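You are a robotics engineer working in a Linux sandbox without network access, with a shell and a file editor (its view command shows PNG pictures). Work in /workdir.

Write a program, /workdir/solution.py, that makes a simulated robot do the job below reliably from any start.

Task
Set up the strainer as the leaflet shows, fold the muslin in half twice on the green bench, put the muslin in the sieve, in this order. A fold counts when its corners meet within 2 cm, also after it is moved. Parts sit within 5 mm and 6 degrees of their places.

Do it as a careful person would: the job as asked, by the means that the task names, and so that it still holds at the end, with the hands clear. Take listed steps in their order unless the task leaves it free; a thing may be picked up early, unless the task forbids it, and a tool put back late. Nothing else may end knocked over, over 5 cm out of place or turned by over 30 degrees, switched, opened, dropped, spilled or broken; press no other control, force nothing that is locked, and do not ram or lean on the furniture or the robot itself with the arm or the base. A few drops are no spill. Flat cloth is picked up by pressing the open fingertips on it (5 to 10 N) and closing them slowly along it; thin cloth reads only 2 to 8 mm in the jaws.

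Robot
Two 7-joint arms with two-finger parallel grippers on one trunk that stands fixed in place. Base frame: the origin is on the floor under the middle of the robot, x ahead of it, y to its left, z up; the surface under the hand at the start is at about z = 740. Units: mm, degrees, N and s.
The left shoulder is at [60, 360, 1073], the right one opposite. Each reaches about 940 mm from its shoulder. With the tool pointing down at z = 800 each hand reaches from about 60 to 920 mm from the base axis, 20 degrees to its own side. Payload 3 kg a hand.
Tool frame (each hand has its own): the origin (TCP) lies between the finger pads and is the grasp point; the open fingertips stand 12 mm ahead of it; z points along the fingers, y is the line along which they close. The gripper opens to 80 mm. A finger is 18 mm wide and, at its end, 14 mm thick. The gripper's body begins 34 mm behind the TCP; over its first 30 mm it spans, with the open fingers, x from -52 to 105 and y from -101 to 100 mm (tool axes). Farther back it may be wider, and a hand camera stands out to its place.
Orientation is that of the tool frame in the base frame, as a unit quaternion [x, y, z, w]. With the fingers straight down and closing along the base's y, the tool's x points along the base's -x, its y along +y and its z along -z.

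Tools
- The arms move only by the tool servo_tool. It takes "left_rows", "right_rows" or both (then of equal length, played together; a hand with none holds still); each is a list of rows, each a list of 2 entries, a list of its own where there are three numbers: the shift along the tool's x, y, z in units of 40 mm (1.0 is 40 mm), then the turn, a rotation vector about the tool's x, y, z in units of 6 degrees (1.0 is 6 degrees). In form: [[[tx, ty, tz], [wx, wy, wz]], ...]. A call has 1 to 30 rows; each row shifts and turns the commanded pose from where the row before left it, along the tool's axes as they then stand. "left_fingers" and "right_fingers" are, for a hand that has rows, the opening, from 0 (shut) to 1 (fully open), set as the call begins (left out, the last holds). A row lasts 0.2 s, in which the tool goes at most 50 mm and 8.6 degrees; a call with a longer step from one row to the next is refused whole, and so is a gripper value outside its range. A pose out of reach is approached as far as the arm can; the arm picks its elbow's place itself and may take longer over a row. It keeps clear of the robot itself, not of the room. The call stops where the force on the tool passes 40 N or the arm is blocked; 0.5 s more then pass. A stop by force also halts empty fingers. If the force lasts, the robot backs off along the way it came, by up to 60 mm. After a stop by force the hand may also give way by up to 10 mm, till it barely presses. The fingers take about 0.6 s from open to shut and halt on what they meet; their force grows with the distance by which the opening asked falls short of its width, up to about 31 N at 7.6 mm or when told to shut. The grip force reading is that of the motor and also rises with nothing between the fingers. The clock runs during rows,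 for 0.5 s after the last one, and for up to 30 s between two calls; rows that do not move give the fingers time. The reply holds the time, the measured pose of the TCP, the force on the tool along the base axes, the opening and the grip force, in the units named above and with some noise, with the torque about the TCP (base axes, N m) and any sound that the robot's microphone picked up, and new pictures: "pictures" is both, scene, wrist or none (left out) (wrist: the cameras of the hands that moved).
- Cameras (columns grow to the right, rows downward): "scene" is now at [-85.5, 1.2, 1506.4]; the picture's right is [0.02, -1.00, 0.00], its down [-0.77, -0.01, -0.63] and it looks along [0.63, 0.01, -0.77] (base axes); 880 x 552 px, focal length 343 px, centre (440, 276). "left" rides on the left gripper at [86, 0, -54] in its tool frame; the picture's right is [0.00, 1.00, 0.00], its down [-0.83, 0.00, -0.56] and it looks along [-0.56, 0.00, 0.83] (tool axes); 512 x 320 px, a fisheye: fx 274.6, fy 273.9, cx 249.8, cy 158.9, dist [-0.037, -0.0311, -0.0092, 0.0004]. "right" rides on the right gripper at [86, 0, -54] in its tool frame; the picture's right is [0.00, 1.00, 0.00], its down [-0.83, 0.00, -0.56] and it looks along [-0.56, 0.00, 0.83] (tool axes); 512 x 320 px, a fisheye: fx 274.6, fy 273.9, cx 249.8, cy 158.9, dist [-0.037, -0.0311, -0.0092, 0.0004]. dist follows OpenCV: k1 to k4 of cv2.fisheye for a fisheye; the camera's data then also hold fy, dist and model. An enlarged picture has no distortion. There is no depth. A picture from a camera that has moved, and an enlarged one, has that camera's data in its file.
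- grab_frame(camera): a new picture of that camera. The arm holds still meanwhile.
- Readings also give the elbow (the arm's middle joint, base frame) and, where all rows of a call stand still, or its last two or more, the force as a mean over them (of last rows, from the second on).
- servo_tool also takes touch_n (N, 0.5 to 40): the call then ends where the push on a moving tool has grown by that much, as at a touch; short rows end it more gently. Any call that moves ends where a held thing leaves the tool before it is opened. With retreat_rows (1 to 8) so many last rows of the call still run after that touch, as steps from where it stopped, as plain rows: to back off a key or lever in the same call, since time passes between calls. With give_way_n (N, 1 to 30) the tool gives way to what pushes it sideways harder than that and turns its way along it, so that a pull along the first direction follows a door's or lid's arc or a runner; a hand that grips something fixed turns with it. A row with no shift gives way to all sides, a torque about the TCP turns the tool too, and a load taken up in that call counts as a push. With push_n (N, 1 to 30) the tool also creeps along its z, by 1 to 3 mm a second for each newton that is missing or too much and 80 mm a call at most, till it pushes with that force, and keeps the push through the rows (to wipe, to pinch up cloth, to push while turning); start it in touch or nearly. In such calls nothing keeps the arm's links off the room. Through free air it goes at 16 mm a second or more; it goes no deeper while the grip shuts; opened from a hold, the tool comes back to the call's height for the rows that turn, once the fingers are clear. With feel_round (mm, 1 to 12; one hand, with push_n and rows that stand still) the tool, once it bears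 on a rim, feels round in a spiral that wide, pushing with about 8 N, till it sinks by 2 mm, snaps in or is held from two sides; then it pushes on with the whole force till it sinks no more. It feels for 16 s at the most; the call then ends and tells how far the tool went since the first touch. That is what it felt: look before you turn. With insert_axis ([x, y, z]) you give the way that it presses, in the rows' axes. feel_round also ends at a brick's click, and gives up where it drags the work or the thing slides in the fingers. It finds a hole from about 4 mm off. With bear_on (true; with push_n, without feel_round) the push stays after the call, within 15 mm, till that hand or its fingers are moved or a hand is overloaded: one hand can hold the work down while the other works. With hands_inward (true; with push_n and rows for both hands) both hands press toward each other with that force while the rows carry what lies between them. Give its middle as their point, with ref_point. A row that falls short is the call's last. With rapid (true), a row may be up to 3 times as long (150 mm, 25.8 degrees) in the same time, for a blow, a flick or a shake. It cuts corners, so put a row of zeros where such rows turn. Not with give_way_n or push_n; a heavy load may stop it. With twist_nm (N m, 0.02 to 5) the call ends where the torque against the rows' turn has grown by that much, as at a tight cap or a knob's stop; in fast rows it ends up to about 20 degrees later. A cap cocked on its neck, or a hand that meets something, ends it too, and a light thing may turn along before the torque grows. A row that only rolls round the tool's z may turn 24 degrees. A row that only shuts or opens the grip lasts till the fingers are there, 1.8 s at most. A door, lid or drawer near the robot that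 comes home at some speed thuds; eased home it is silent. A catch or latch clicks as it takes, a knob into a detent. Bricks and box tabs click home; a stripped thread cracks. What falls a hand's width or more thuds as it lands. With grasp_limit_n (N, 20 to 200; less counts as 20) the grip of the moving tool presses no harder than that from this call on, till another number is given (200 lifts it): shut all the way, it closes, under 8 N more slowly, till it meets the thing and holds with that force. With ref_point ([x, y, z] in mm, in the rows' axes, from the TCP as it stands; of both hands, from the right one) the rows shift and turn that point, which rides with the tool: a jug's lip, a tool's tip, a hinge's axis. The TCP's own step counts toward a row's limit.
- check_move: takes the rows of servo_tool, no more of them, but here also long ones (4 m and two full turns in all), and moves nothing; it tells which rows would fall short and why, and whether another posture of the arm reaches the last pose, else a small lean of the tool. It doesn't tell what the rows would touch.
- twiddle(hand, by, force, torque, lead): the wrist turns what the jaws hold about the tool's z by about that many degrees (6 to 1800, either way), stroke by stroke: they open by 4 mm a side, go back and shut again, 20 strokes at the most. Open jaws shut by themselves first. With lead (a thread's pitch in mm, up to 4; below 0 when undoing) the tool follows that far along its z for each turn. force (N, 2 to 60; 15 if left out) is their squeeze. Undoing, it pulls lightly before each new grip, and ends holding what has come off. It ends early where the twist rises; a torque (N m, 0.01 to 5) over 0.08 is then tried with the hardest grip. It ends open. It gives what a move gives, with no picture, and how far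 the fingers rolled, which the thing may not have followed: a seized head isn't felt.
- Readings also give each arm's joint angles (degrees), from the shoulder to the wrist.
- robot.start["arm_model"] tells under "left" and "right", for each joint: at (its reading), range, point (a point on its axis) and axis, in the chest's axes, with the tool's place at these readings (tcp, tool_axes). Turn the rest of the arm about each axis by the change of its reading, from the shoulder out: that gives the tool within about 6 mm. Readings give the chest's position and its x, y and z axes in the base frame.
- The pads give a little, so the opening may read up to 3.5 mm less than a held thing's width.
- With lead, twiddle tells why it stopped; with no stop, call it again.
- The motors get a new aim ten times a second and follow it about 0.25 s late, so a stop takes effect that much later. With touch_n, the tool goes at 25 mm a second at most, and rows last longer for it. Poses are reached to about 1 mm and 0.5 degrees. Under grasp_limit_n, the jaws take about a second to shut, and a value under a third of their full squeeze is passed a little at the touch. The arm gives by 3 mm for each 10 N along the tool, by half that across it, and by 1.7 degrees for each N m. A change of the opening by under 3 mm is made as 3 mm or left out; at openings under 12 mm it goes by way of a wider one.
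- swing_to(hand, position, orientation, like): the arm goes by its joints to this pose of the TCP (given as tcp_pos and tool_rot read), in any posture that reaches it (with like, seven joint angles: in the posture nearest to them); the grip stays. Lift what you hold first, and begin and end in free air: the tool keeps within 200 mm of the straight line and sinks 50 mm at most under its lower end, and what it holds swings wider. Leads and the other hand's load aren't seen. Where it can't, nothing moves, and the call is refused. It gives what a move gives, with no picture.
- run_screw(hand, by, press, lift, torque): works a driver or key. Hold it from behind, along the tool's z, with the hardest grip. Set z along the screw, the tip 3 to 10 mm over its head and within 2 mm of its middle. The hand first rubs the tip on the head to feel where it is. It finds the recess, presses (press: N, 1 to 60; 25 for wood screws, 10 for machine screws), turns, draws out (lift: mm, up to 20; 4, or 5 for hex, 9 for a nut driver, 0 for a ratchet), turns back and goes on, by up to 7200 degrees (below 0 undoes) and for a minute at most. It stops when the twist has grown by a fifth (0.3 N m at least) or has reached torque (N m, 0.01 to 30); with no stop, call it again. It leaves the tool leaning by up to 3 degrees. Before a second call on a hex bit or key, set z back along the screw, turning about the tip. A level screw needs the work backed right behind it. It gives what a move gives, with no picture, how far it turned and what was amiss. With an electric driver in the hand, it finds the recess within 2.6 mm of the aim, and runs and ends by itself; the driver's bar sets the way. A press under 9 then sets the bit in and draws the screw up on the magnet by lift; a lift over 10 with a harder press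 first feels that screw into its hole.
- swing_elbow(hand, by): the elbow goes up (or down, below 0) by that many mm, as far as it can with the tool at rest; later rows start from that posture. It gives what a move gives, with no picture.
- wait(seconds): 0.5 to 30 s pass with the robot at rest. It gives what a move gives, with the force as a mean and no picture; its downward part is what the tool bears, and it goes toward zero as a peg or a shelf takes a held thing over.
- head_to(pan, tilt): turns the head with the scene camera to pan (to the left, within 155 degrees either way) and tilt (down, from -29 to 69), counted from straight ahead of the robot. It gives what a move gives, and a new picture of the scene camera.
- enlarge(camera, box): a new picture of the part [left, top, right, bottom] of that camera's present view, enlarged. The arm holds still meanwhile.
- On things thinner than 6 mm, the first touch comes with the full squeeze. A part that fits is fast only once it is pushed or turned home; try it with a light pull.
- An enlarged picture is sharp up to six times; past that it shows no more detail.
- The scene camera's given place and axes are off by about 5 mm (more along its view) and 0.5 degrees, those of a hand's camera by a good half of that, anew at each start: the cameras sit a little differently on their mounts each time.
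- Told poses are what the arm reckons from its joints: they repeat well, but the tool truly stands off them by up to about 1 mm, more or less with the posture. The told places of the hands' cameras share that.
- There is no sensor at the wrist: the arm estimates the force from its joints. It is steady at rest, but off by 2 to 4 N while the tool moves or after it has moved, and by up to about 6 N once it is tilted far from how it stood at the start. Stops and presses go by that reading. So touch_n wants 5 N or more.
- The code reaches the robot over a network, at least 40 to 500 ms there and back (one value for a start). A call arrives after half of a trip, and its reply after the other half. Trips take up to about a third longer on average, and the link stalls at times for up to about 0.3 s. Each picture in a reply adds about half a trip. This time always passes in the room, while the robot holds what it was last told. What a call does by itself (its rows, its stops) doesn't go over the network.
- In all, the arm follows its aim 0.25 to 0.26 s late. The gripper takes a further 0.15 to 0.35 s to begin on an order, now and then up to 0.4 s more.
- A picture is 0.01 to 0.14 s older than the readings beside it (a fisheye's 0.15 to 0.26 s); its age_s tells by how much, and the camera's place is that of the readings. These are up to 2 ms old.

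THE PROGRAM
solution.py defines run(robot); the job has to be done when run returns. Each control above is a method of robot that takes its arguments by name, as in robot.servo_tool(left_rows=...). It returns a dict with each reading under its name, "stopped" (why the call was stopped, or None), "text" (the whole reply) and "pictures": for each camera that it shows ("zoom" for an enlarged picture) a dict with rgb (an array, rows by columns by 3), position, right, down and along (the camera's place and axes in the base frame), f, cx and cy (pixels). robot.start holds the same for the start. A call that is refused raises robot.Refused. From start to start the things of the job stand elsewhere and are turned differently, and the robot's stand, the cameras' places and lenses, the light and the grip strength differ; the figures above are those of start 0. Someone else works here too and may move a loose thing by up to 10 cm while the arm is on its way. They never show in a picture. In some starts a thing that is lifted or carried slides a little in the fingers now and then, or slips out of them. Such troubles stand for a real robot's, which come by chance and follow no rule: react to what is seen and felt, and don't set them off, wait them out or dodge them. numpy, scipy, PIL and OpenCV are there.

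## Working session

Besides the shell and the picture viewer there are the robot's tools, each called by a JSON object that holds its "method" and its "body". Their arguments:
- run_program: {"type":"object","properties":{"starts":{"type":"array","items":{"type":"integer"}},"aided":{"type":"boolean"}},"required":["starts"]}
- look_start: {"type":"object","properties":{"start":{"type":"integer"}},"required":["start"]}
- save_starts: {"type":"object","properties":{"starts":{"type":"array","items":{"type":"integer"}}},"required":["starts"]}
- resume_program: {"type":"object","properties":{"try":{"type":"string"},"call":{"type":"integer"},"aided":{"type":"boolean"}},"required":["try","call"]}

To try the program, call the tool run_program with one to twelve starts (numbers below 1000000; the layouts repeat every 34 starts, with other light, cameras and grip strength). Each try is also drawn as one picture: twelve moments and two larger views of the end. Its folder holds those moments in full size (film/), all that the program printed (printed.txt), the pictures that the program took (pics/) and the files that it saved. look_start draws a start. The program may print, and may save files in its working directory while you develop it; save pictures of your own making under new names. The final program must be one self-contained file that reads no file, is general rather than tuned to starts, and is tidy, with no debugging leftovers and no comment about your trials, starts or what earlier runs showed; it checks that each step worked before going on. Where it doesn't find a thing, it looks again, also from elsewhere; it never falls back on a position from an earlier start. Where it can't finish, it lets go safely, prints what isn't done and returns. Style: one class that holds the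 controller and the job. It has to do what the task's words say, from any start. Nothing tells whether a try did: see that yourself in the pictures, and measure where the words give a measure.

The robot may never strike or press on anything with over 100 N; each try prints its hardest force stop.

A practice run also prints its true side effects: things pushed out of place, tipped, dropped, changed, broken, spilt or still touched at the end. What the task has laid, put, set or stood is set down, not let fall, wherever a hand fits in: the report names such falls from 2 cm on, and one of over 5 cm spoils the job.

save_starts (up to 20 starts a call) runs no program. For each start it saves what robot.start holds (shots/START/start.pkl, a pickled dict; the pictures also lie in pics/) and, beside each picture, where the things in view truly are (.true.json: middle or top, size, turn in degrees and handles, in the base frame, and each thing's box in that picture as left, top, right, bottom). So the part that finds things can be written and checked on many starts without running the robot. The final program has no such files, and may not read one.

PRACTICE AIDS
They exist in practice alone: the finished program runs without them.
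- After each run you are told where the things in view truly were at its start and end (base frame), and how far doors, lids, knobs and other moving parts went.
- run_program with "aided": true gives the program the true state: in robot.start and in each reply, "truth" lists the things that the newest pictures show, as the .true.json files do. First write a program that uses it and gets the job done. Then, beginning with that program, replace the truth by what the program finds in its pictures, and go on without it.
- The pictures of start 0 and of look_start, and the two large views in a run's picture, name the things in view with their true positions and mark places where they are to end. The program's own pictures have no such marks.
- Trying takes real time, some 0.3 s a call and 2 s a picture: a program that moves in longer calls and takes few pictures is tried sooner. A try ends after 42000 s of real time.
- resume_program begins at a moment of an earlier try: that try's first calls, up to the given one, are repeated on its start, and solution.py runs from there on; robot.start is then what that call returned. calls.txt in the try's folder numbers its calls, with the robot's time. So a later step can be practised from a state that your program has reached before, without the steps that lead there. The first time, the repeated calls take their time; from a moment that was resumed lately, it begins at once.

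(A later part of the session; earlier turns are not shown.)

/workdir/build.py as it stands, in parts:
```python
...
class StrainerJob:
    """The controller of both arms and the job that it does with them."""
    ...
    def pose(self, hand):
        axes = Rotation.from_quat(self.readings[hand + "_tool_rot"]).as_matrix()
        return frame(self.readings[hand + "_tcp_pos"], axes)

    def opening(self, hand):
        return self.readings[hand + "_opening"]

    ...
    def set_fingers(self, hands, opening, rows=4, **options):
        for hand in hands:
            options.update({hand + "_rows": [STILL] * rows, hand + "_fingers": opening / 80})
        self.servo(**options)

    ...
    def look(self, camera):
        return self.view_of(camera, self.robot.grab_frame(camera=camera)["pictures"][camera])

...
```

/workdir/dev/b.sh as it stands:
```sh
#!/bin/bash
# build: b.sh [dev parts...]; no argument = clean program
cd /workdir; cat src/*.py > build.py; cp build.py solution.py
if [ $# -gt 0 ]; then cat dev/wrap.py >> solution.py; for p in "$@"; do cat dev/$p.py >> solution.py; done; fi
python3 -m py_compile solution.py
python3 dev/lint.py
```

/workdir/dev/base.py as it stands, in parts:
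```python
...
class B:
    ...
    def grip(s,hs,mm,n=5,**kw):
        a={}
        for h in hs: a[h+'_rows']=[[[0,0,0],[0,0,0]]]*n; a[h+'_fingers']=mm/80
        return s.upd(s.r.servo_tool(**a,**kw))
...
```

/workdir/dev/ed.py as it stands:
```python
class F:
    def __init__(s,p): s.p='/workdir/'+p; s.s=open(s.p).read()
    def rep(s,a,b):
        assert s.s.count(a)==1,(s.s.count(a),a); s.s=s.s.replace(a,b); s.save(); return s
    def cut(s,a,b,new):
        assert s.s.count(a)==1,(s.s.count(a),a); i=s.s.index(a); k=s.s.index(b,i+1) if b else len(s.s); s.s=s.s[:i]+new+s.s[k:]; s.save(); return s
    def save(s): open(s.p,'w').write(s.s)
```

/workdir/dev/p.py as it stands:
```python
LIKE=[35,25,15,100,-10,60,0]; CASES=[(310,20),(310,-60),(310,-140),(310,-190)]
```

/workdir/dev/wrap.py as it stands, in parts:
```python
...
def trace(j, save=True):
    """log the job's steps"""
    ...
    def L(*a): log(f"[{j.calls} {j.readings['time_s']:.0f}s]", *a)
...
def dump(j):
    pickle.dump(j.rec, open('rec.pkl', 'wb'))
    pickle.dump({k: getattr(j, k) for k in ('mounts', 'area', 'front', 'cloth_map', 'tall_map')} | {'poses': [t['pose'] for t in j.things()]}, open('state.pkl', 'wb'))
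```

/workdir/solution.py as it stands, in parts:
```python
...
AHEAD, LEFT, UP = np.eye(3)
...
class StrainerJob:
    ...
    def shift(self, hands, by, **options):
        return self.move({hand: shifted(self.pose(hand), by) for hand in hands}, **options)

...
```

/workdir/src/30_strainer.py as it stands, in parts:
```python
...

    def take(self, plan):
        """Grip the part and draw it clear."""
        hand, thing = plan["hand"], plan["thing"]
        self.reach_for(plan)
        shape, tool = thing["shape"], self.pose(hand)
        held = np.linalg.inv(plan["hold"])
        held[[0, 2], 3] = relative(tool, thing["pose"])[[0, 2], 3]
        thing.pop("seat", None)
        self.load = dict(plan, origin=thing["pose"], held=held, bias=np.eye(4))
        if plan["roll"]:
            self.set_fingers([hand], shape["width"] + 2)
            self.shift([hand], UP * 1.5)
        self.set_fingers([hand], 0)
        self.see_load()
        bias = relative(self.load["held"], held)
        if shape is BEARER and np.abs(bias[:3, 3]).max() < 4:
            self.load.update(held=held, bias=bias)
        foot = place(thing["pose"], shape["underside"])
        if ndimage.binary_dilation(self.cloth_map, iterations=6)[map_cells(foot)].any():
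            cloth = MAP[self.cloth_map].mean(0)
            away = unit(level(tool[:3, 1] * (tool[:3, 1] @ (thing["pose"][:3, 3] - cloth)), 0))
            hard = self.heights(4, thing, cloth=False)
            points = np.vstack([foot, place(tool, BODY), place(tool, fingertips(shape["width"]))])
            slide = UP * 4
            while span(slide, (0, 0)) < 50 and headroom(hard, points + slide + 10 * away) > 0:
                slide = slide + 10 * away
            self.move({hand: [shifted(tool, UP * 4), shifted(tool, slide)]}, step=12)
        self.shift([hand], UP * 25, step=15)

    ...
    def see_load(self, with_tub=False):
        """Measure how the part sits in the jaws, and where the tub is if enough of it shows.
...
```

```bash
cd /workdir && cat src/15_cloth_vision.py src/40_muslin.py; cat dev/x7.py dev/wrap.py dev/full.py
```

```text
def cloth_region(view, grid, allowed, seed, front=0.0):
    """The cells joined to the seed that look like it.

    Paper and plastic are bluer than muslin, though glare on the muslin clips its red and so feigns that.
    The floor before the bench's front is darker.
    """
    rgb = cv2.GaussianBlur(rgb_at(view, grid), (0, 0), 0.8)
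    logs = np.log(rgb + 4)
    blueness = logs[..., 2] - logs[..., 0]
    glare = (rgb[..., 0] > 248) & (rgb[..., 2] < 246)
    near = np.linalg.norm(grid - grid[seed], axis=2) < 50
    pale = allowed & (colours_at(view, grid) != GREEN)
    pale &= (grid[..., 0] > front) | (logs[..., 0] > np.median(logs[near & pale, 0]) - 0.3)
    bluer = blueness > np.median(blueness[near & pale]) + 0.05
    paper = ndimage.binary_opening(pale & bluer & ~glare, iterations=3)
    pieces, _ = ndimage.label(ndimage.binary_opening(pale & ~paper, iterations=2))
    return ndimage.binary_fill_holes((pieces == pieces[seed]) & (pieces > 0))


def four_corners(points):
    """The largest quadrilateral among the points: near left, near right, far right, far left."""
    hull = points[cv2.convexHull(np.float32(points[:, :2]), returnPoints=False)[:, 0]]
    chords = hull[None] - hull[:, None]
    areas = np.cross(chords[:, :, None], chords[:, None])[..., 2]
    i, j = np.unravel_index(np.ptp(areas, axis=2).argmax(), areas.shape[:2])
    corners = hull[[i, areas[i, j].argmin(), j, areas[i, j].argmax()]]
    return max((np.roll(corners, k, 0) for k in range(4)), key=lambda corners: (corners * SQUARE).sum())


def sticking_out(points, corners):
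    """How far the points reach beyond the quadrilateral."""
    outward = np.cross(unit(np.roll(corners, -1, 0) - corners), UP)
    return ((points[:, None] - corners) * outward).sum(2).max()


def oblong(middle, size, yaw=0.0):
    return place(frame(level(middle), turn(UP * yaw)), SQUARE * [*size, 0])


def yaw_of(corners, size=(1, 1)):
    """The turn of the oblong of this size that fits the corners best."""
    model = SQUARE * [*size, 0]
    return bearing([(model * corners).sum(), np.cross(model, corners)[:, 2].sum()])


def misshape(corners, size):
    """How far the corners lie from those of an oblong of this size."""
    return np.linalg.norm(corners - oblong(corners.mean(0), size, yaw_of(corners, size)), axis=1).max()

    # ------------------------------------------------------------ the muslin

    def feel_front(self):
        """Find the bench's front edge with a light touch of the fingers."""
        start = tip_pose((self.area[0, 0] - 18, 0), -12, 0)
        self.travel({"right": shifted(start, UP * 60)}, opening=0)
        self.move({"right": start}, step=20)
        if not self.shift(["right"], [50, 0, 0], step=2, touch_n=5):
            raise RuntimeError("the bench's edge was not felt")
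        self.front = self.pose("right")[0, 3] + 9
        self.move({"right": [start, shifted(start, UP * 80)]})
        return True

    def trace_cloth(self, low, high, inside):
        """Map the muslin within a rectangle from the head, given a point of it; gives its corners."""
        view = self.zoom(low, high)
        grid = ground_grid(low, high, 1.5, BENCH + 2)
        in_sight = np.isinf(cast(view, grid.reshape(-1, 3), self.things())[0]).reshape(grid.shape[:2])
        region = cloth_region(view, grid, in_sight, tuple(((inside - low)[:2] / 1.5).astype(int)), self.front)
        if not region.any():
            raise RuntimeError("the muslin is not to be seen")
        self.cloth = {"points": grid[region], "area": region.sum() * 1.5 ** 2,
                      "inner": grid[np.round(ndimage.distance_transform_edt(region)) == 12],
                      "outer": grid[(np.round(ndimage.distance_transform_edt(~region)) == 14)
                                    & (colours_at(view, grid) == GREEN) & (grid[..., 0] > self.front)]}
        return four_corners(grid[region] - UP * 2)

    def see_cloth(self):
        if not self.cloth_map.any():
            raise RuntimeError("the muslin is not to be seen")
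        points = MAP[self.cloth_map]
        depth = ndimage.distance_transform_edt(self.cloth_map)[self.cloth_map]
        return self.trace_cloth(points.min(0) - 60, points.max(0) + 60, points[depth.argmax()])

    def folded_to(self, corners, size):
        """Whether the muslin has this size, with no layer standing out by 2 cm."""
        return misshape(corners, size) < 25 and sticking_out(self.cloth["points"], corners) < 20

    def overhang(self, y):
        points = self.cloth["points"]
        return self.front - points[np.abs(points[:, 1] - y) < 9, 0].min(initial=np.inf)

    def see_cloth_again(self, hand):
        """See that the muslin under the hand lies as it did."""
        view = self.look(hand)
        for ring, wrong in (("inner", GREEN), ("outer", CREAM)):
            points = self.cloth[ring]
            points = points[np.linalg.norm(points - level(self.pose(hand)[:3, 3]), axis=1) < 130]
            points = points[np.isinf(cast(view, points, view["hand"])[0])]
            low, high = (colours_at(view, points + UP * z) for z in (0, 25))
            if ((low == wrong) & (high == wrong)).sum() > 0.35 * (low != UNSEEN).sum() + 10:
                raise RuntimeError("the muslin is not where it was seen")

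    def come_to_cloth(self, goals, opening):
        """Bring the hands close over their goals and look once more."""
        self.travel({hand: shifted(goal, UP * 90) for hand, goal in goals.items()}, opening=opening)
        self.move({hand: shifted(goal, UP * 25) for hand, goal in goals.items()}, step=30, settle=1)
        for hand in goals:
            self.see_cloth_again(hand)

    def feel_cloth(self, hands, most=14.0):
        if any(not 1.2 < self.opening(hand) < most for hand in hands):
            raise RuntimeError("the muslin is not in the jaws as it should be")

    def work_place(self, y=35.0):
        """The middle of the place where the muslin is folded: at this y if the strainer leaves room."""
        tub = place(self.tub["pose"], SQUARE * 250)
        return np.array([max(self.front, 335) + 178, max(tub[:, 1].max() + 265, y), BENCH])

    def drag_poses(self, hand, strokes):
        """Poses of the shut fingertips along the first of the strokes for which they have room."""
        heights = self.heights(12, cloth=False)
        for stroke, lean, yaw in product(strokes, (0, 15), (60, 30, 0, 90, -30, 120, -60, 150)):
            poses = [leaned_in(hand, tip_pose(point, 0, -yaw * SIDE[hand], heading(120) * lean))
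                     for point in np.linspace(*stroke, 4)]
            if all(in_reach(hand, pose) and headroom(heights, place(pose, BODY)) > 5 for pose in poses):
                return poses
        return []

    def drag(self, left_strokes, right_strokes):
        """Press a fingertip of each hand on the muslin and slide it; one alone where they would meet."""
        left, right = self.drag_poses("left", left_strokes), self.drag_poses("right", right_strokes)
        if any(min(span(a[:3, 3], b[:3, 3]), span(wrist(a), wrist(b))) < 230 for a, b in zip(left, right)):
            right = []
        paths = {hand: path for hand, path in zip(HANDS, (left, right)) if path}
        if not paths:
            raise RuntimeError("there is no room for a hand at the muslin")
        for hand in paths:
            self.swing_in(hand, tool_pose([600, 200 * SIDE[hand], 960], -45 * SIDE[hand]))
        self.come_to_cloth({hand: path[0] for hand, path in paths.items()}, 0)
        self.move({hand: shifted(path[0], UP * 5) for hand, path in paths.items()}, step=12)
        self.set_fingers(paths, 0, push_n=5)
        self.move({hand: shifted(path[-1], UP * (self.pose(hand)[2, 3] - path[0][2, 3]))
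                   for hand, path in paths.items()}, step=8, push_n=5)
        self.shift(paths, UP * 90, step=25)

    def spread(self, corners):
        """Draw the next two corners to their places in the open square."""
        inward = unit(unit(np.roll(corners, 1, 0) - corners) + unit(np.roll(corners, -1, 0) - corners))
        places = oblong(self.work_place(), OPEN)
        self.drag(*([(corners[i] + inset * inward[i], places[i] - inset * unit(SQUARE[i]))
                     for inset in (22, 45, 70, 100, 130)] for i in next(self.pulls)))

    def fold_once(self, corners):
        """Pinch the muslin up by its middle line and lay it down doubled, one end over the edge."""
        middle, yaw = corners.mean(0), bearing(corners[2:].mean(0) - corners[:2].mean(0))
        along, across, _ = ((self.cloth["points"] - middle) @ turn(UP * yaw)).T
        bulge = along[np.abs(across) < 20].mean()
        middle = middle + bulge * heading(yaw) + 2 * heading(yaw - 90)
        pair = partial(hand_pair, np.clip((middle[0] - 595) / 5, 0, 12))
        self.travel({"left": leaned_in("left", tip_pose(middle + [200, 200, 0], 200, -120)),
                     "right": pair(middle, 200, 60)["right"]})
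        self.come_to_cloth(pair(middle, 0, yaw), 56)
        self.move(pair(middle, 6, yaw), step=12)
        self.set_fingers(HANDS, 56, rows=6, push_n=8)
        self.set_fingers(HANDS, 0, push_n=8)
        self.set_fingers(HANDS, 0, rows=2)
        self.feel_cloth(HANDS, most=3.1)
        lane = self.work_place(np.interp(self.front, (425, 460), (35, -40)))[1]
        end = np.array([self.front - self.ledge + (CLOTH + bulge) / 2, lane + 58, 0])
        self.move(in_step([pair(middle, 165, yaw), pair(end - 200 * LEFT, 165)]), step=20)
        self.move(in_step([pair(end - 200 * (1 - share) * LEFT, height, 0, 13.6 * share)
                           for share, height in laying_arc(148, 10)]), step=15)
        self.move(in_step([pair(end, 10, 0, 15)] * 4 + [pair(end + 60 * LEFT, 16, 0, 15)]),
                  opening=40, step=10)
        self.shift(HANDS, UP * 130, step=25)

    def slide_strip(self, corners):
        """Bring the doubled muslin's end back over the edge by its crease, where the layers cannot part."""
        along = unit(corners[2:].sum(0) - corners[:2].sum(0))
        marks = [(300, -11, 0), (30, -11, 0)]
        goal = level((self.front - self.ledge + (corners[0] - corners[1]) @ along, self.work_place()[1] + 78))
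        far, near = zip(place(frame(corners[0], turn(UP * bearing(along))), marks), goal + marks)
        self.drag([far], [near])

    def scoop(self, spot, inset, layers, onward):
        """Slip a finger in from the right under the layers that overhang the bench, and take them onward.

        The flatter the pad, the better it lifts them, but a near bench leaves the arm little room.
        """
        beside = spot - (inset + 24) * LEFT
        self.swing_in("right", tool_pose([520, 100, 980], 90))
        self.move({"right": [tip_pose((500, spot[1] + 80), 68, 90), scoop_pose(beside, -6, 45, 10, 80)]},
                  opening=80, settle=1)
        self.see_cloth_again("right")
        for tilt in range(45, 24, -2):
            dip = min(80 * np.sin(np.radians(tilt)) - 10, 35)
            under = [scoop_pose(point, -6, height, tilt, 80)
                     for point, height in ((beside, 20), (beside, -dip), (spot, -dip))]
            raised, shut = scoop_pose(spot, -3, 0, tilt, 80), scoop_pose(spot, -1, 7, tilt - 3)
            if self.can_follow("right", [*under, raised, shut, *onward]):
                break
        else:
            raise RuntimeError("there is no room for the hand before the bench")
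        self.move({"right": under[0]}, step=12)
        if self.move({"right": under[1:]}, step=12, touch_n=15):
            raise RuntimeError("the hand met something before the bench")
        self.move({"right": raised}, step=6)
        for opening in (68, 56, 44, 32, 20):
            closing = scoop_pose(spot, -2, 6 - opening / 14, tilt - 3, opening)
            self.move({"right": [self.pose("right"), closing]}, opening=opening)
        self.move({"right": shut}, opening=0, settle=4)
        if self.opening("right") < layers * LAYER:
            self.set_fingers(["right"], 80)
            self.ledge = min(self.ledge + 8, OVERHANG + 16)
            raise RuntimeError("not all layers of the muslin are in the jaws")
        self.move({"right": onward}, step=15)
        self.feel_cloth(["right"])

    def fold_again(self, corners):
        """Take the overhanging end over to the far end, so low that its curl keeps the corners up."""
        spot = level((self.front, corners[1, 1] + END_GRIP))
        skew = np.clip(0.2 * (corners[[1, 2], 0].sum() - corners[[0, 3], 0].sum()), -8, 8)
        hem = self.front - corners[1, 0] - 2
        way = corners[2] - hem * AHEAD + (END_GRIP + 3) * heading(90 + skew) - spot
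        flip = [tip_pose(spot + share * way, height, 90 + share * skew, (lean, -9 * share ** 0.5, 0))
                for share, height, lean in FOLDING_OVER]
        self.scoop(spot, END_GRIP, 2, [leaned_in("right", pose, reach=REACH - 4) for pose in flip])
        self.set_fingers(["right"], 38, rows=5)
        self.shift(["right"], UP * 130, step=25)

    def push_round(self, middle):
        """Push the packet with the fingers' flanks, curving toward the robot, till it overhangs."""
        course = self.open_side
        behind = 5 - ((self.cloth["points"] - middle) @ heading(course)).min()
        path = [tip_pose(middle - (behind + 18) * heading(course), 0, course)]
        while path[-1][0, 3] > self.front + CLOTH / 2 - 12:
            path.append(tip_pose(middle - CLOTH / 4 * heading(course), 0, course))
            course += np.clip(wrap(177 - course), -2.5, 2.5)
            middle = middle + 5 * heading(course)
        self.come_to_cloth({"left": path[0]}, 80)
        self.move({"left": shifted(path[0], UP * 4)}, step=12)
        if not self.shift(["left"], -UP * 12, step=1, touch_n=6):
            raise RuntimeError("the bench was not felt")
        skimming = self.pose("left")[2, 3] + 0.7
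        self.move({"left": [at_height(pose, skimming) for pose in path[::2] + path[-1:]]}, step=4.5)
        self.open_side = course
        inside = level((self.front + 40, middle[1]))
        for _ in range(4):
            corners = self.trace_cloth(inside - [100, 130, 0], inside + [20, 130, 0], inside)
            missing = self.ledge + 4 - self.overhang(corners[1, 1] + CORNER_GRIP)
            if missing < 2:
                break
            self.shift(["left"], -AHEAD * min(missing, 12), step=4)
        self.move({"left": [shifted(self.pose("left"), by) for by in ([1, 0, 4], [15, 0, 8], [15, 0, 120])]})

    def ways_into_sieve(self):
        """Paths that lay the hanging packet on the mesh along a diagonal, lowest corner first."""
        mesh = place(self.sieve["pose"], UP * MESH)
        heights = self.heights(10, self.sieve)
        ways = []
        for yaw, side in product(bearing(self.sieve["pose"][:3, 0]) + np.arange(0, 360, 90), (1, -1)):
            end = mesh + 67 * heading(yaw + side * 135)
            yaw -= 4 * (1 + side)
            course = heading(yaw + side * (90 + HANG))
            way = [hanging_pose(end - short * course, mesh[2] - BENCH + above, yaw, roll, side, lean * course)
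                   for short, above, roll, lean in LAYING_IN]
            strain = max(stretch_of("right", pose) for pose in way) - (REACH - 25)
            way = [leaned_in("right", pose, 20) for pose in way]
            if all(in_reach("right", pose) for pose in way):
                cramped = min(headroom(heights, place(pose, BODY)) for pose in way) < 0
                twist = abs(wrist_turn("right", way[0]) - 60)
                ways.append((1000 * cramped - 40 * side + max(strain, 0) + twist / 9, way))
        return [way for _, way in sorted(ways, key=lambda way: way[0])]

    def lay_in_sieve(self, spot):
        """Take the packet by its open side, next to its four corners, and lay it on the mesh."""
        lift = [hanging_pose(spot + ahead * heading(HANG), height, 90, roll, 1, lean * AHEAD)
                for ahead, height, roll, lean in LIFTING_OFF]
        self.scoop(spot, CORNER_GRIP, 4, lift)
        way = next((way for way in self.ways_into_sieve() if self.can_follow("right", way)), None)
        if way is None:
            raise RuntimeError("the sieve is out of reach")
        hem = place(np.linalg.inv(way[0]), way[0][:3, 3] + lattice((-50, 50), (-50, 50), (-200, -200), 25))
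        route = self.route("right", way[0], self.heights(0), hem, 10)
        self.move({"right": [leaned_in("right", pose, reach=REACH - 3) for pose in route]}, step=25, settle=3)
        self.feel_cloth(["right"])
        self.move({"right": way[1:]}, step=15)
        self.set_fingers(["right"], 36, rows=5)
        self.shift(["right"], UP * 130, step=15)

    def muslin_step(self):
        """Make the move that the look of the muslin calls for. Tells whether that laid it in the sieve."""
        if not self.build_step():
            return False
        corners = self.see_cloth()
        middle, yaw = corners.mean(0), yaw_of(corners)
        if self.folded_to(corners, PACKET):
            self.open_side += wrap(yaw - self.open_side, 90)
            spot = level((self.front, corners[1, 1] + CORNER_GRIP))
            if abs(wrap(180 - self.open_side)) < 20 and self.overhang(spot[1]) > self.ledge - 3:
                self.lay_in_sieve(spot)
                return True
            self.push_round(middle)
        elif self.folded_to(corners, STRIP):
            if abs(yaw) < 12 and -6 < self.front - self.ledge - corners[1, 0] < 14:
                self.fold_again(corners)
            else:
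                self.slide_strip(corners)
        elif misshape(corners, OPEN) < 9 and abs(yaw) < 8 and span(middle, self.work_place()) < 20:
            self.fold_once(corners)
        else:
            self.spread(corners)
        return False

    def inspect(self):
        """See from all round that the muslin lies folded on the mesh, and that the strainer still stands."""
        grid = place(self.sieve["pose"], ground_grid((-107, -107), (107, 107), 1.5, MESH + 3))
        points = grid.reshape(-1, 3)
        votes = np.zeros(len(points))
        for view in self.look_round({"right": place(self.sieve["pose"], UP * 20)}):
            depth = cast(view, points, [self.sieve] + view["hand"])[0]
            in_sight = depth > np.linalg.norm(points - camera_pose(view)[:3, 3], axis=1)
            in_sight &= colours_at(view, points) != UNSEEN
            light = ndimage.minimum_filter(rgb_at(view, grid)[..., 0], 3).ravel()
            votes += in_sight * np.sign(light - 0.7 * np.percentile(light[in_sight], 75))
        pale = votes.reshape(grid.shape[:2]) > 0
        packet = grid[ndimage.binary_opening(pale, np.ones((3, 3)), iterations=3)]
        if len(packet) < 100 or misshape(four_corners(packet * [1, 1, 0] + UP * BENCH), PACKET) > 30:
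            raise RuntimeError("the muslin does not lie neatly in the sieve")
        self.survey()
        return self.stands()
def run(robot):
    j=StrainerJob(robot); trace(j); h='right'
    def s(n): j.look(h); j.L(n,j.pose(h)[:3,3],j.opening(h),j.readings['right_grip_force'],j.readings['right_ft_force'])
    try:
        s('start')
        j.set_fingers([h],0); s('wait')
        j.set_fingers([h],0); s('wait')
    finally: dump(j)


# ======== development wrapper ========
import builtins, pickle, time, traceback
np.set_printoptions(precision=1, suppress=True, linewidth=200)
_log = open('log.txt', 'a')
def log(*a): builtins.print(*a, file=_log, flush=True)
def desc(t):
    P = t['pose']; e = Rotation.from_matrix(P[:3, :3]).as_euler('ZYX', degrees=True)
    return f"{P[:3,3]} {e} m{t['match']:.2f}"
def trace(j, save=True):
    """log the job's steps"""
    j.rec = []
    def hook(name, before=None, after=None):
        f = getattr(j, name)
        def g(*a, **k):
            if before: before(*a, **k)
            r = f(*a, **k)
            if after: after(r, *a, **k)
            return r
        setattr(j, name, g)
    j.hook = hook; j.calls = 0; j.truth = []
    class R:
        Refused = j.robot.Refused
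        def __init__(s, r): s.r = r; s.start = r.start
        def __getattr__(s, n):
            def f(**k):
                j.calls += 1; r = getattr(s.r, n)(**k)
                if r.get('truth') and r.get('pictures'): j.truth = r['truth']['things'] if isinstance(r['truth'], dict) else r['truth']
                if r.get('stopped') and 'asked' not in r['stopped']: L('STOP', r['stopped'][:120])
                for key in r:
                    if not any(x in key for x in ('tcp_pos','tool_rot','ft_','opening','grip_force','joint','elbow','chest','head','truth','pictures','text','stopped','time_s','mean force','taken','stops so far','times;','allow a turn','every row','hardest press','would fall')): L('EXTRA', key, r[key])
                return r
            return f
    j.robot = R(j.robot)
    def L(*a): log(f"[{j.calls} {j.readings['time_s']:.0f}s]", *a)
    j.L = L
    globals()['print'] = lambda *a: L('PRINT', *a)
    if save: hook('view_of', before=lambda c, p: j.rec.append((c, p, dict({k: v for k, v in j.readings.items() if k not in ('pictures', 'arm_model')}, call=j.calls, truth=j.truth))))
    hook('calibrate', after=lambda r, v: L('mounts', {k: m.round(2).tolist() for k, m in j.mounts.items()}, desc(j.tub)))
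    hook('survey', after=lambda r: L('survey', *[f"{t['pose'][:3,3].round().astype(int)}{t['match']:.2f}" for t in j.things()]))
    hook('take', before=lambda p: L('take', p['hand'][0], p['thing']['shape']['name'], *p['thing']['pose'][:3, 3].round().astype(int), 'g', int(p['hold'][0, 3]), round(turn_vector(relative(p['hold'], p['come']))[0]), p['spot'][:2, 3] if 'spot' in p else ''))
    hook('lead', before=lambda p: L('tip up' if len(p['path'])>3 else 'slide', p['hand'], p['tool'][:3, 3], p['end'][:3, 3]))
    hook('nudge', before=lambda p: L('nudge', p['hand'], (p['end']-p['tool'])[:3,3]))
    hook('hunt', before=lambda v, s: L('hunt', *[x.round() for x in s]), after=lambda r, *a: L('  found', *[('TOPPLED ' if t['shape'] is TOPPLED else '') + desc(t) for t in [j.sieve, j.bearers[-1]]]))
    def held(r, *a, **k):
        D = j.load['held'] @ j.load['hold']
        if np.abs(D[:3, 3]).max() > 3.5 or np.abs(turn_vector(D)).max() > 3 or j.load['thing']['match'] < .6: L('  held', D[:3, 3], turn_vector(D))
    hook('see_load', after=held)
    hook('rub_in', before=lambda g, s: L('  rub', s, relative(g, j.load['thing']['pose'])[:3, 3], turn_vector(relative(g, j.load['thing']['pose']))))
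    hook('confirm_seat', after=lambda r, h, t, s, **k: (t is j.sieve or t.get('seat') is None or off_by(t, j.tub['pose'] @ s)>3) and L('  seated' if t.get('seat') is not None else '  NOT seated', desc(dict(t, pose=relative(j.tub['pose'] @ s, t['pose'])))))
    ms=misshape
    def ins(*a): globals()['misshape']=lambda c,s:(L('inspect',round(ms(c,s))),ms(c,s))[1]
    hook('inspect',before=ins)
    def cl(r):
        m = [t for t in j.truth if t['name'] == 'muslin' and 'own_corners' in t]
        I = lambda v: str(np.round(v).astype(int).tolist()).replace(' ', '')
        L('cloth', I(r[:, :2]), f"a{j.cloth['area'] / CLOTH ** 2:.2f} m{min(misshape(r,s) for s in (OPEN,STRIP,PACKET)):.0f} s{sticking_out(j.cloth['points'],r):.0f}", 'T ' + I(np.array(m[0]['own_corners']) - [0, 0, 740]) if m else '')
    hook('see_cloth', after=cl)
    def pr(*a): j.zs=[]
    j.zs=[]
    hook('servo', after=lambda r,**k: j.zs.append(round(float(j.pose('left')[2,3])-752,1)))
    hook('push_round', before=pr, after=lambda r,*a: L('  push', *[z for z in j.zs if z<20]))
    hook('lay_in_sieve', before=lambda r: L('  overhang', round(j.overhang(r[1]))))
    hook('raise_elbow', before=lambda h: L('  raise elbow', h, np.round(j.readings[h+'_joint angles'])))
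    def posture(r, goals, o):
        for h in goals:
            q=np.round(j.readings[h+'_joint angles']).astype(int)
            if abs(q[2])>100 or abs(q[4])>75: L('  posture', h, j.pose(h)[:2,3].round(), q)
    hook('come_to_cloth', after=posture)
    hook('feel_front', after=lambda r: L('front', j.front, j.area[0, 0]))
    hook('feel_cloth', before=lambda hs, *a, **k: L('  jaws', [j.opening(h) for h in hs], *([np.round(j.readings['right_elbow'])] if j.readings['right_elbow'][0] < -50 else [])))
def dump(j):
    pickle.dump(j.rec, open('rec.pkl', 'wb'))
    pickle.dump({k: getattr(j, k) for k in ('mounts', 'area', 'front', 'cloth_map', 'tall_map')} | {'poses': [t['pose'] for t in j.things()]}, open('state.pkl', 'wb'))
def run(robot):
    j=StrainerJob(robot); trace(j)
    try:
        j.run(); j.zoom_on(j.sieve['pose'][:3,3],170); j.L('END')
    except Exception: log(*[l for l in traceback.format_exc().splitlines() if "^" not in l][-3:])
    finally: dump(j)
```

```bash
cd /workdir && cat > dev/x7.py <<'EOF'
def run(robot):
    j=StrainerJob(robot); trace(j); h='right'
    def s(n): j.look(h); j.L(n,j.pose(h)[:3,3],j.opening(h),j.readings['right_grip_force'],j.readings['right_ft_force'])
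    try:
        s('start')
        for k in range(3):
            if j.opening(h) < 19.5: break
            j.set_fingers([h],j.opening(h)+3.2); s('ease')
            j.set_fingers([h],0); s('shut')
    finally: dump(j)
EOF
dev/b.sh x7
```

```text
(no output)
```

{"method": "resume_program", "body": {"try": "140_start6120", "call": 78}}

```text
start 6120: the program ran to its end; ended at 133 s after 5 calls; force stops 0; side effects: strain bar is still touched; picture: runs/143_start6120/film.png
truly, at the start (base frame, mm): straining tub middle [554.0, -413.0, 777.0], turned 18.0 degrees; wooden bearer middle [400.0, 216.0, 759.0], turned -91.0 degrees; wooden bearer middle [351.0, -52.0, 759.0], turned -86.0 degrees; wooden bearer middle [363.0, -492.0, 759.0], turned 87.0 degrees; sieve middle [610.0, 241.0, 758.0], turned -105.0 degrees; muslin middle [567.0, -97.0, 750.0], its own corners [[417.0, -2.0, 741.0], [474.0, -237.0, 741.0], [684.0, -193.0, 741.0], [659.0, 52.0, 741.0]], 57% lying open; green bench top [670.0, -100.0, 740.0], turned -90.0 degrees; sieve top [610.0, 241.0, 744.0], turned -105.0 degrees; leaflet middle [851.0, -154.0, 873.0], turned -95.0 degrees
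truly, at the end (base frame, mm): straining tub middle [554.0, -412.0, 777.0], turned 18.0 degrees; wooden bearer middle [553.0, -412.0, 814.0], turned -162.0 degrees; wooden bearer middle [576.0, -483.0, 814.0], turned -162.0 degrees; wooden bearer middle [363.0, -492.0, 761.0], turned 86.0 degrees; sieve middle [610.0, 241.0, 758.0], turned -105.0 degrees; muslin middle [567.0, -97.0, 750.0], its own corners [[417.0, -2.0, 741.0], [474.0, -237.0, 741.0], [684.0, -193.0, 741.0], [659.0, 52.0, 741.0]], 57% lying open; green bench top [670.0, -100.0, 740.0], turned -90.0 degrees; sieve top [610.0, 241.0, 744.0], turned -105.0 degrees
```

```bash
cd /workdir && cat runs/143_start6120/log.txt; grep -h "take" runs/1[23]*/log.txt | awk '{print $(NF)}' | sort | uniq -c | sort -rn | head; grep -l "not square" runs/1[0-4]*/log.txt
```

```text
[1 129s] start [ 356.  -553.6  766.5] 22.4 20.2 [-0.5, 0.6, -1.8]
[3 131s] ease [ 356.  -553.5  766.3] 25.5 0.1 [-0.4, 0.4, -1.4]
[5 133s] shut [ 355.3 -553.4  768.7] 17.7 22.0 [-1.6, 0.8, 6.4]
    332 0
     23 12
     12 -18
     10 18
     10 -12
      8 321.]
      8 24
      7 271.]
      6 -481.]
      5 298.]
runs/108_start1007/log.txt
runs/109_start1033/log.txt
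runs/127_start5100/log.txt
runs/136_start6123/log.txt
runs/136_start6128/log.txt
runs/140_start6120/log.txt
runs/140_start6123/log.txt
```

```bash
cd /workdir && cp -r src dev/src_bak8 && python3 - <<'EOF'
exec(open('/workdir/dev/ed.py').read())
f=F('src/30_strainer.py')
f.rep('''        if plan["roll"]:
            self.set_fingers([hand], shape["width"] + 2)
            self.shift([hand], UP * 1.5)
        self.set_fingers([hand], 0)
        self.see_load()
''','''        if plan["roll"]:
            self.set_fingers([hand], shape["width"] + 2)
            self.shift([hand], UP * 1.5)
        self.grip(hand, shape["width"])
        self.see_load()
''')
f=F('src/30_strainer.py')
f.rep('''    def take(self, plan):
''','''    def grip(self, hand, width):
        """Shut the jaws; where they jam on the part's edges, ease them and shut them again."""
        self.set_fingers([hand], 0)
        for _ in range(2):
            if self.opening(hand) > width + 1.5:
                self.set_fingers([hand], self.opening(hand) + 3.2)
                self.set_fingers([hand], 0)

    def take(self, plan):
''')
EOF
dev/b.sh full; grep -n "def grip" -A 8 solution.py | tail -12
```

```text
179-    for (spot, cost, exact), (roll, rise) in product(spots, rolls):
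180-        back = frame([0, 0, -rise])
--
1257:    def grip(self, hand, width):
1258-        """Shut the jaws; where they jam on the part's edges, ease them and shut them again."""
1259-        self.set_fingers([hand], 0)
1260-        for _ in range(2):
1261-            if self.opening(hand) > width + 1.5:
1262-                self.set_fingers([hand], self.opening(hand) + 3.2)
1263-                self.set_fingers([hand], 0)
1264-
1265-    def take(self, plan):
```

{"method": "run_program", "body": {"starts": [6120,6142,6143,6144,6145,6146,6147,6148,6149,6150,6151,6152]}}

```text
start 6120: the program ran to its end; ended at 750 s after 404 calls; force stops 0; side effects: none; picture: runs/144_start6120/film.png
truly, at the start (base frame, mm): straining tub middle [554.0, -413.0, 777.0], turned 18.0 degrees; wooden bearer middle [400.0, 216.0, 759.0], turned -91.0 degrees; wooden bearer middle [351.0, -52.0, 759.0], turned -86.0 degrees; wooden bearer middle [363.0, -492.0, 759.0], turned 87.0 degrees; sieve middle [610.0, 241.0, 758.0], turned -105.0 degrees; muslin middle [567.0, -97.0, 750.0], its own corners [[417.0, -2.0, 741.0], [474.0, -237.0, 741.0], [684.0, -193.0, 741.0], [659.0, 52.0, 741.0]], 57% lying open; green bench top [670.0, -100.0, 740.0], turned -90.0 degrees; sieve top [610.0, 241.0, 744.0], turned -105.0 degrees; leaflet middle [851.0, -154.0, 873.0], turned -95.0 degrees
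truly, at the end (base frame, mm): straining tub middle [552.0, -412.0, 777.0], turned 18.0 degrees; wooden bearer middle [528.0, -341.0, 814.0], turned -162.0 degrees; wooden bearer middle [551.0, -412.0, 814.0], turned -162.0 degrees; wooden bearer middle [574.0, -483.0, 814.0], turned 18.0 degrees; sieve middle [553.0, -413.0, 841.0], turned -162.0 degrees; muslin middle [547.0, -417.0, 832.0], its own corners [[492.0, -502.0, 833.0], [497.0, -507.0, 833.0], [495.0, -515.0, 834.0], [501.0, -510.0, 831.0]], 28% lying open; green bench top [670.0, -100.0, 740.0], turned -90.0 degrees; sieve top [553.0, -413.0, 827.0], turned 18.0 degrees

start 6142: the program ran to its end; ended at 425 s after 225 calls; force stops 0; side effects: none; picture: runs/144_start6142/film.png
truly, at the start (base frame, mm): straining tub middle [737.0, -374.0, 777.0], turned 97.0 degrees; wooden bearer middle [375.0, 400.0, 759.0], turned 87.0 degrees; wooden bearer middle [389.0, 16.0, 759.0], turned -89.0 degrees; wooden bearer middle [397.0, -392.0, 759.0], turned -105.0 degrees; sieve middle [567.0, 301.0, 758.0], turned 12.0 degrees; muslin middle [585.0, -29.0, 741.0], its own corners [[398.0, 86.0, 770.0], [467.0, -223.0, 741.0], [780.0, -142.0, 741.0], [692.0, 168.0, 741.0]], 100% lying open; green bench top [670.0, 0.0, 740.0], turned -90.0 degrees; sieve top [567.0, 301.0, 744.0], turned 12.0 degrees; leaflet middle [858.0, 15.0, 873.0], turned -82.0 degrees
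truly, at the end (base frame, mm): straining tub middle [737.0, -375.0, 777.0], turned 97.0 degrees; wooden bearer middle [736.0, -374.0, 814.0], turned 97.0 degrees; wooden bearer middle [662.0, -385.0, 814.0], turned -83.0 degrees; wooden bearer middle [811.0, -366.0, 814.0], turned -83.0 degrees; sieve middle [738.0, -376.0, 841.0], turned 7.0 degrees; muslin middle [738.0, -353.0, 832.0], its own corners [[807.0, -277.0, 830.0], [806.0, -276.0, 829.0], [814.0, -282.0, 829.0], [813.0, -290.0, 828.0]], 27% lying open; green bench top [670.0, 0.0, 740.0], turned -90.0 degrees; sieve top [738.0, -376.0, 827.0], turned 97.0 degrees

start 6143: the program ran to its end; ended at 557 s after 303 calls; force stops 0; side effects: none; picture: runs/144_start6143/film.png
truly, at the start (base frame, mm): straining tub middle [598.0, -321.0, 777.0], turned -133.0 degrees; wooden bearer middle [439.0, 260.0, 759.0], turned -85.0 degrees; wooden bearer middle [363.0, -4.0, 759.0], turned -98.0 degrees; wooden bearer middle [392.0, -303.0, 759.0], turned -85.0 degrees; sieve middle [644.0, 392.0, 758.0], turned -151.0 degrees; muslin middle [567.0, 3.0, 750.0], its own corners [[417.0, 98.0, 741.0], [474.0, -137.0, 741.0], [684.0, -93.0, 741.0], [659.0, 152.0, 741.0]], 57% lying open; green bench top [670.0, 0.0, 740.0], turned -90.0 degrees; sieve top [644.0, 392.0, 744.0], turned -151.0 degrees
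truly, at the end (base frame, mm): straining tub middle [597.0, -320.0, 777.0], turned -133.0 degrees; wooden bearer middle [598.0, -321.0, 814.0], turned -133.0 degrees; wooden bearer middle [652.0, -372.0, 814.0], turned -133.0 degrees; wooden bearer middle [543.0, -270.0, 814.0], turned 47.0 degrees; sieve middle [598.0, -321.0, 841.0], turned 137.0 degrees; muslin middle [604.0, -338.0, 831.0], its own corners [[593.0, -440.0, 830.0], [596.0, -440.0, 830.0], [596.0, -443.0, 829.0], [595.0, -442.0, 828.0]], 28% lying open; green bench top [670.0, 0.0, 740.0], turned -90.0 degrees; sieve top [598.0, -321.0, 827.0], turned -133.0 degrees

start 6144: the program ran to its end; ended at 624 s after 333 calls; force stops 0; side effects: none; picture: runs/144_start6144/film.png
truly, at the start (base frame, mm): straining tub middle [708.0, -406.0, 777.0], turned -86.0 degrees; wooden bearer middle [479.0, 229.0, 759.0], turned -91.0 degrees; wooden bearer middle [479.0, -110.0, 759.0], turned 89.0 degrees; wooden bearer middle [490.0, -412.0, 759.0], turned -102.0 degrees; sieve middle [668.0, 233.0, 758.0], turned 25.0 degrees; muslin middle [667.0, -97.0, 750.0], its own corners [[517.0, -2.0, 741.0], [574.0, -236.0, 741.0], [784.0, -193.0, 741.0], [759.0, 52.0, 741.0]], 57% lying open; green bench top [770.0, -100.0, 740.0], turned -90.0 degrees; sieve top [668.0, 233.0, 744.0], turned 25.0 degrees
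truly, at the end (base frame, mm): straining tub middle [708.0, -406.0, 777.0], turned -86.0 degrees; wooden bearer middle [633.0, -411.0, 814.0], turned -86.0 degrees; wooden bearer middle [707.0, -407.0, 814.0], turned 94.0 degrees; wooden bearer middle [783.0, -401.0, 814.0], turned -86.0 degrees; sieve middle [708.0, -406.0, 841.0], turned 4.0 degrees; muslin middle [708.0, -392.0, 831.0], its own corners [[785.0, -324.0, 831.0], [781.0, -321.0, 829.0], [785.0, -321.0, 828.0], [788.0, -325.0, 828.0]], 27% lying open; green bench top [770.0, -100.0, 740.0], turned -90.0 degrees; sieve top [708.0, -406.0, 827.0], turned -86.0 degrees

start 6145: the program ran to its end; ended at 534 s after 296 calls; force stops 0; side effects: none; picture: runs/144_start6145/film.png
truly, at the start (base frame, mm): straining tub middle [541.0, -351.0, 777.0], turned 166.0 degrees; wooden bearer middle [310.0, 322.0, 759.0], turned -90.0 degrees; wooden bearer middle [316.0, -5.0, 759.0], turned -99.0 degrees; wooden bearer middle [329.0, -376.0, 759.0], turned -83.0 degrees; sieve middle [570.0, 354.0, 758.0], turned -76.0 degrees; muslin middle [530.0, -12.0, 741.0], its own corners [[343.0, 101.0, 771.0], [413.0, -206.0, 741.0], [725.0, -125.0, 741.0], [637.0, 185.0, 741.0]], 100% lying open; green bench top [620.0, 0.0, 740.0], turned -90.0 degrees; sieve top [570.0, 354.0, 744.0], turned -76.0 degrees; leaflet middle [850.0, 61.0, 873.0], turned -87.0 degrees
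truly, at the end (base frame, mm): straining tub middle [544.0, -349.0, 777.0], turned 166.0 degrees; wooden bearer middle [544.0, -349.0, 814.0], turned 166.0 degrees; wooden bearer middle [526.0, -421.0, 814.0], turned 166.0 degrees; wooden bearer middle [561.0, -276.0, 814.0], turned -14.0 degrees; sieve middle [544.0, -349.0, 841.0], turned 166.0 degrees; muslin middle [531.0, -362.0, 831.0], its own corners [[436.0, -411.0, 830.0], [440.0, -410.0, 829.0], [439.0, -405.0, 829.0], [440.0, -404.0, 828.0]], 27% lying open; green bench top [620.0, 0.0, 740.0], turned -90.0 degrees; sieve top [544.0, -349.0, 827.0], turned 166.0 degrees

start 6146: the program ran to its end; ended at 503 s after 258 calls; force stops 0; side effects: none; picture: runs/144_start6146/film.png
truly, at the start (base frame, mm): straining tub middle [731.0, -451.0, 777.0], turned 94.0 degrees; wooden bearer middle [499.0, 218.0, 759.0], turned -85.0 degrees; wooden bearer middle [479.0, -177.0, 759.0], turned -94.0 degrees; wooden bearer middle [503.0, -528.0, 759.0], turned -66.0 degrees; sieve middle [684.0, 187.0, 758.0], turned -95.0 degrees; muslin middle [667.0, -97.0, 750.0], its own corners [[517.0, -2.0, 741.0], [574.0, -237.0, 741.0], [784.0, -194.0, 741.0], [759.0, 52.0, 741.0]], 57% lying open; green bench top [770.0, -100.0, 740.0], turned -90.0 degrees; sieve top [684.0, 187.0, 744.0], turned -95.0 degrees
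truly, at the end (base frame, mm): straining tub middle [731.0, -452.0, 777.0], turned 94.0 degrees; wooden bearer middle [656.0, -458.0, 814.0], turned -86.0 degrees; wooden bearer middle [731.0, -453.0, 814.0], turned -86.0 degrees; wooden bearer middle [806.0, -447.0, 814.0], turned 94.0 degrees; sieve middle [732.0, -452.0, 841.0], turned -86.0 degrees; muslin middle [735.0, -442.0, 831.0], its own corners [[810.0, -365.0, 830.0], [814.0, -370.0, 830.0], [813.0, -376.0, 829.0], [813.0, -382.0, 828.0]], 27% lying open; green bench top [770.0, -100.0, 740.0], turned -90.0 degrees; sieve top [732.0, -452.0, 827.0], turned 94.0 degrees

start 6147: the program ran to its end; ended at 568 s after 286 calls; force stops 0; side effects: none; picture: runs/144_start6147/film.png
truly, at the start (base frame, mm): straining tub middle [618.0, -315.0, 777.0], turned -85.0 degrees; wooden bearer middle [360.0, 401.0, 759.0], turned -80.0 degrees; wooden bearer middle [375.0, 72.0, 759.0], turned 87.0 degrees; wooden bearer middle [448.0, -366.0, 759.0], turned -89.0 degrees; sieve middle [589.0, 417.0, 758.0], turned 179.0 degrees; muslin middle [567.0, 3.0, 750.0], its own corners [[417.0, 98.0, 741.0], [474.0, -137.0, 741.0], [684.0, -93.0, 741.0], [659.0, 152.0, 741.0]], 57% lying open; green bench top [670.0, 0.0, 740.0], turned -90.0 degrees; sieve top [589.0, 417.0, 744.0], turned 179.0 degrees; leaflet middle [875.0, -21.0, 873.0], turned -88.0 degrees
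truly, at the end (base frame, mm): straining tub middle [618.0, -315.0, 777.0], turned -85.0 degrees; wooden bearer middle [543.0, -323.0, 814.0], turned -85.0 degrees; wooden bearer middle [618.0, -316.0, 814.0], turned 95.0 degrees; wooden bearer middle [693.0, -308.0, 814.0], turned -85.0 degrees; sieve middle [618.0, -316.0, 841.0], turned 95.0 degrees; muslin middle [621.0, -333.0, 831.0], its own corners [[546.0, -400.0, 832.0], [547.0, -405.0, 830.0], [545.0, -404.0, 829.0], [545.0, -401.0, 828.0]], 27% lying open; green bench top [670.0, 0.0, 740.0], turned -90.0 degrees; sieve top [618.0, -316.0, 827.0], turned -85.0 degrees

start 6148: the program ran to its end; ended at 591 s after 297 calls; force stops 0; side effects: none; picture: runs/144_start6148/film.png
truly, at the start (base frame, mm): straining tub middle [748.0, -579.0, 777.0], turned -145.0 degrees; wooden bearer middle [394.0, 197.0, 759.0], turned 86.0 degrees; wooden bearer middle [400.0, -101.0, 759.0], turned 100.0 degrees; wooden bearer middle [416.0, -430.0, 759.0], turned 91.0 degrees; sieve middle [618.0, 165.0, 758.0], turned -174.0 degrees; muslin middle [617.0, -147.0, 750.0], its own corners [[467.0, -52.0, 741.0], [524.0, -286.0, 741.0], [734.0, -243.0, 741.0], [709.0, 2.0, 741.0]], 57% lying open; green bench top [720.0, -150.0, 740.0], turned -90.0 degrees; sieve top [618.0, 165.0, 744.0], turned -174.0 degrees
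truly, at the end (base frame, mm): straining tub middle [749.0, -581.0, 777.0], turned -145.0 degrees; wooden bearer middle [705.0, -520.0, 814.0], turned 35.0 degrees; wooden bearer middle [748.0, -581.0, 814.0], turned 35.0 degrees; wooden bearer middle [792.0, -643.0, 814.0], turned 35.0 degrees; sieve middle [750.0, -583.0, 841.0], turned 125.0 degrees; muslin middle [753.0, -598.0, 831.0], its own corners [[720.0, -695.0, 833.0], [725.0, -699.0, 829.0], [721.0, -698.0, 829.0], [721.0, -700.0, 828.0]], 27% lying open; green bench top [720.0, -150.0, 740.0], turned -90.0 degrees; sieve top [750.0, -583.0, 827.0], turned -145.0 degrees

start 6149: the program ran to its end; ended at 511 s after 262 calls; force stops 0; side effects: none; picture: runs/144_start6149/film.png
truly, at the start (base frame, mm): straining tub middle [773.0, -513.0, 777.0], turned -180.0 degrees; wooden bearer middle [481.0, 220.0, 759.0], turned -91.0 degrees; wooden bearer middle [482.0, -76.0, 759.0], turned -82.0 degrees; wooden bearer middle [512.0, -470.0, 759.0], turned -68.0 degrees; sieve middle [682.0, 213.0, 758.0], turned -83.0 degrees; muslin middle [667.0, -97.0, 750.0], its own corners [[517.0, -2.0, 741.0], [574.0, -236.0, 741.0], [784.0, -193.0, 741.0], [759.0, 52.0, 741.0]], 57% lying open; green bench top [770.0, -100.0, 740.0], turned -90.0 degrees; sieve top [682.0, 213.0, 744.0], turned -83.0 degrees
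truly, at the end (base frame, mm): straining tub middle [773.0, -513.0, 777.0], turned -180.0 degrees; wooden bearer middle [772.0, -438.0, 814.0], turned -180.0 degrees; wooden bearer middle [773.0, -513.0, 814.0], turned -180.0 degrees; wooden bearer middle [773.0, -588.0, 814.0], turned 0.0 degrees; sieve middle [773.0, -515.0, 841.0], turned -180.0 degrees; muslin middle [786.0, -504.0, 832.0], its own corners [[861.0, -439.0, 836.0], [865.0, -436.0, 829.0], [870.0, -438.0, 828.0], [871.0, -440.0, 828.0]], 27% lying open; green bench top [770.0, -100.0, 740.0], turned -90.0 degrees; sieve top [773.0, -515.0, 827.0], turned -180.0 degrees

start 6150: the program ran to its end; ended at 554 s after 256 calls; force stops 0; side effects: none; picture: runs/144_start6150/film.png
truly, at the start (base frame, mm): straining tub middle [750.0, -444.0, 777.0], turned 67.0 degrees; wooden bearer middle [490.0, 389.0, 759.0], turned 94.0 degrees; wooden bearer middle [486.0, -57.0, 759.0], turned 84.0 degrees; wooden bearer middle [535.0, -425.0, 759.0], turned -85.0 degrees; sieve middle [736.0, 373.0, 758.0], turned 11.0 degrees; muslin middle [667.0, -47.0, 750.0], its own corners [[517.0, 48.0, 741.0], [574.0, -186.0, 741.0], [784.0, -143.0, 741.0], [759.0, 102.0, 741.0]], 57% lying open; green bench top [770.0, -50.0, 740.0], turned -90.0 degrees; sieve top [736.0, 373.0, 744.0], turned 11.0 degrees
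truly, at the end (base frame, mm): straining tub middle [749.0, -444.0, 777.0], turned 67.0 degrees; wooden bearer middle [681.0, -413.0, 814.0], turned 67.0 degrees; wooden bearer middle [749.0, -443.0, 814.0], turned 67.0 degrees; wooden bearer middle [818.0, -474.0, 814.0], turned 67.0 degrees; sieve middle [749.0, -443.0, 841.0], turned -23.0 degrees; muslin middle [761.0, -458.0, 831.0], its own corners [[787.0, -560.0, 831.0], [790.0, -557.0, 830.0], [786.0, -555.0, 829.0], [785.0, -554.0, 828.0]], 27% lying open; green bench top [770.0, -50.0, 740.0], turned -90.0 degrees; sieve top [749.0, -443.0, 827.0], turned 67.0 degrees

start 6151: the program ran to its end; ended at 655 s after 294 calls; force stops 0; side effects: none; picture: runs/144_start6151/film.png
truly, at the start (base frame, mm): straining tub middle [678.0, -408.0, 777.0], turned -95.0 degrees; wooden bearer middle [539.0, 244.0, 759.0], turned -73.0 degrees; wooden bearer middle [456.0, -1.0, 759.0], turned -87.0 degrees; wooden bearer middle [491.0, -351.0, 759.0], turned 78.0 degrees; sieve middle [730.0, 262.0, 758.0], turned -93.0 degrees; muslin middle [667.0, -47.0, 750.0], its own corners [[517.0, 48.0, 741.0], [574.0, -186.0, 741.0], [784.0, -143.0, 741.0], [759.0, 102.0, 741.0]], 57% lying open; green bench top [770.0, -50.0, 740.0], turned -90.0 degrees; sieve top [730.0, 262.0, 744.0], turned -93.0 degrees
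truly, at the end (base frame, mm): straining tub middle [678.0, -408.0, 777.0], turned -95.0 degrees; wooden bearer middle [603.0, -401.0, 814.0], turned -95.0 degrees; wooden bearer middle [678.0, -408.0, 814.0], turned -96.0 degrees; wooden bearer middle [752.0, -415.0, 814.0], turned 85.0 degrees; sieve middle [678.0, -407.0, 841.0], turned -95.0 degrees; muslin middle [701.0, -416.0, 832.0], its own corners [[750.0, -505.0, 830.0], [753.0, -504.0, 829.0], [750.0, -505.0, 829.0], [747.0, -505.0, 828.0]], 26% lying open; green bench top [770.0, -50.0, 740.0], turned -90.0 degrees; sieve top [678.0, -407.0, 827.0], turned -95.0 degrees

start 6152: the program ran to its end; ended at 450 s after 235 calls; force stops 0; side effects: none; picture: runs/144_start6152/film.png
truly, at the start (base frame, mm): straining tub middle [589.0, -337.0, 777.0], turned 25.0 degrees; wooden bearer middle [483.0, 405.0, 759.0], turned 86.0 degrees; wooden bearer middle [437.0, -20.0, 759.0], turned -90.0 degrees; wooden bearer middle [395.0, -244.0, 759.0], turned -87.0 degrees; sieve middle [744.0, 307.0, 758.0], turned 4.0 degrees; muslin middle [617.0, 3.0, 750.0], its own corners [[467.0, 98.0, 741.0], [524.0, -136.0, 741.0], [734.0, -93.0, 741.0], [709.0, 152.0, 741.0]], 57% lying open; green bench top [720.0, 0.0, 740.0], turned -90.0 degrees; sieve top [744.0, 307.0, 744.0], turned 4.0 degrees; leaflet middle [903.0, -98.0, 873.0], turned -98.0 degrees
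truly, at the end (base frame, mm): straining tub middle [589.0, -336.0, 777.0], turned 25.0 degrees; wooden bearer middle [589.0, -335.0, 814.0], turned 25.0 degrees; wooden bearer middle [620.0, -404.0, 814.0], turned -155.0 degrees; wooden bearer middle [557.0, -268.0, 814.0], turned 25.0 degrees; sieve middle [589.0, -336.0, 841.0], turned -65.0 degrees; muslin middle [588.0, -352.0, 831.0], its own corners [[539.0, -442.0, 830.0], [543.0, -444.0, 830.0], [540.0, -447.0, 829.0], [541.0, -446.0, 828.0]], 28% lying open; green bench top [720.0, 0.0, 740.0], turned -90.0 degrees; sieve top [589.0, -336.0, 827.0], turned 25.0 degrees
```

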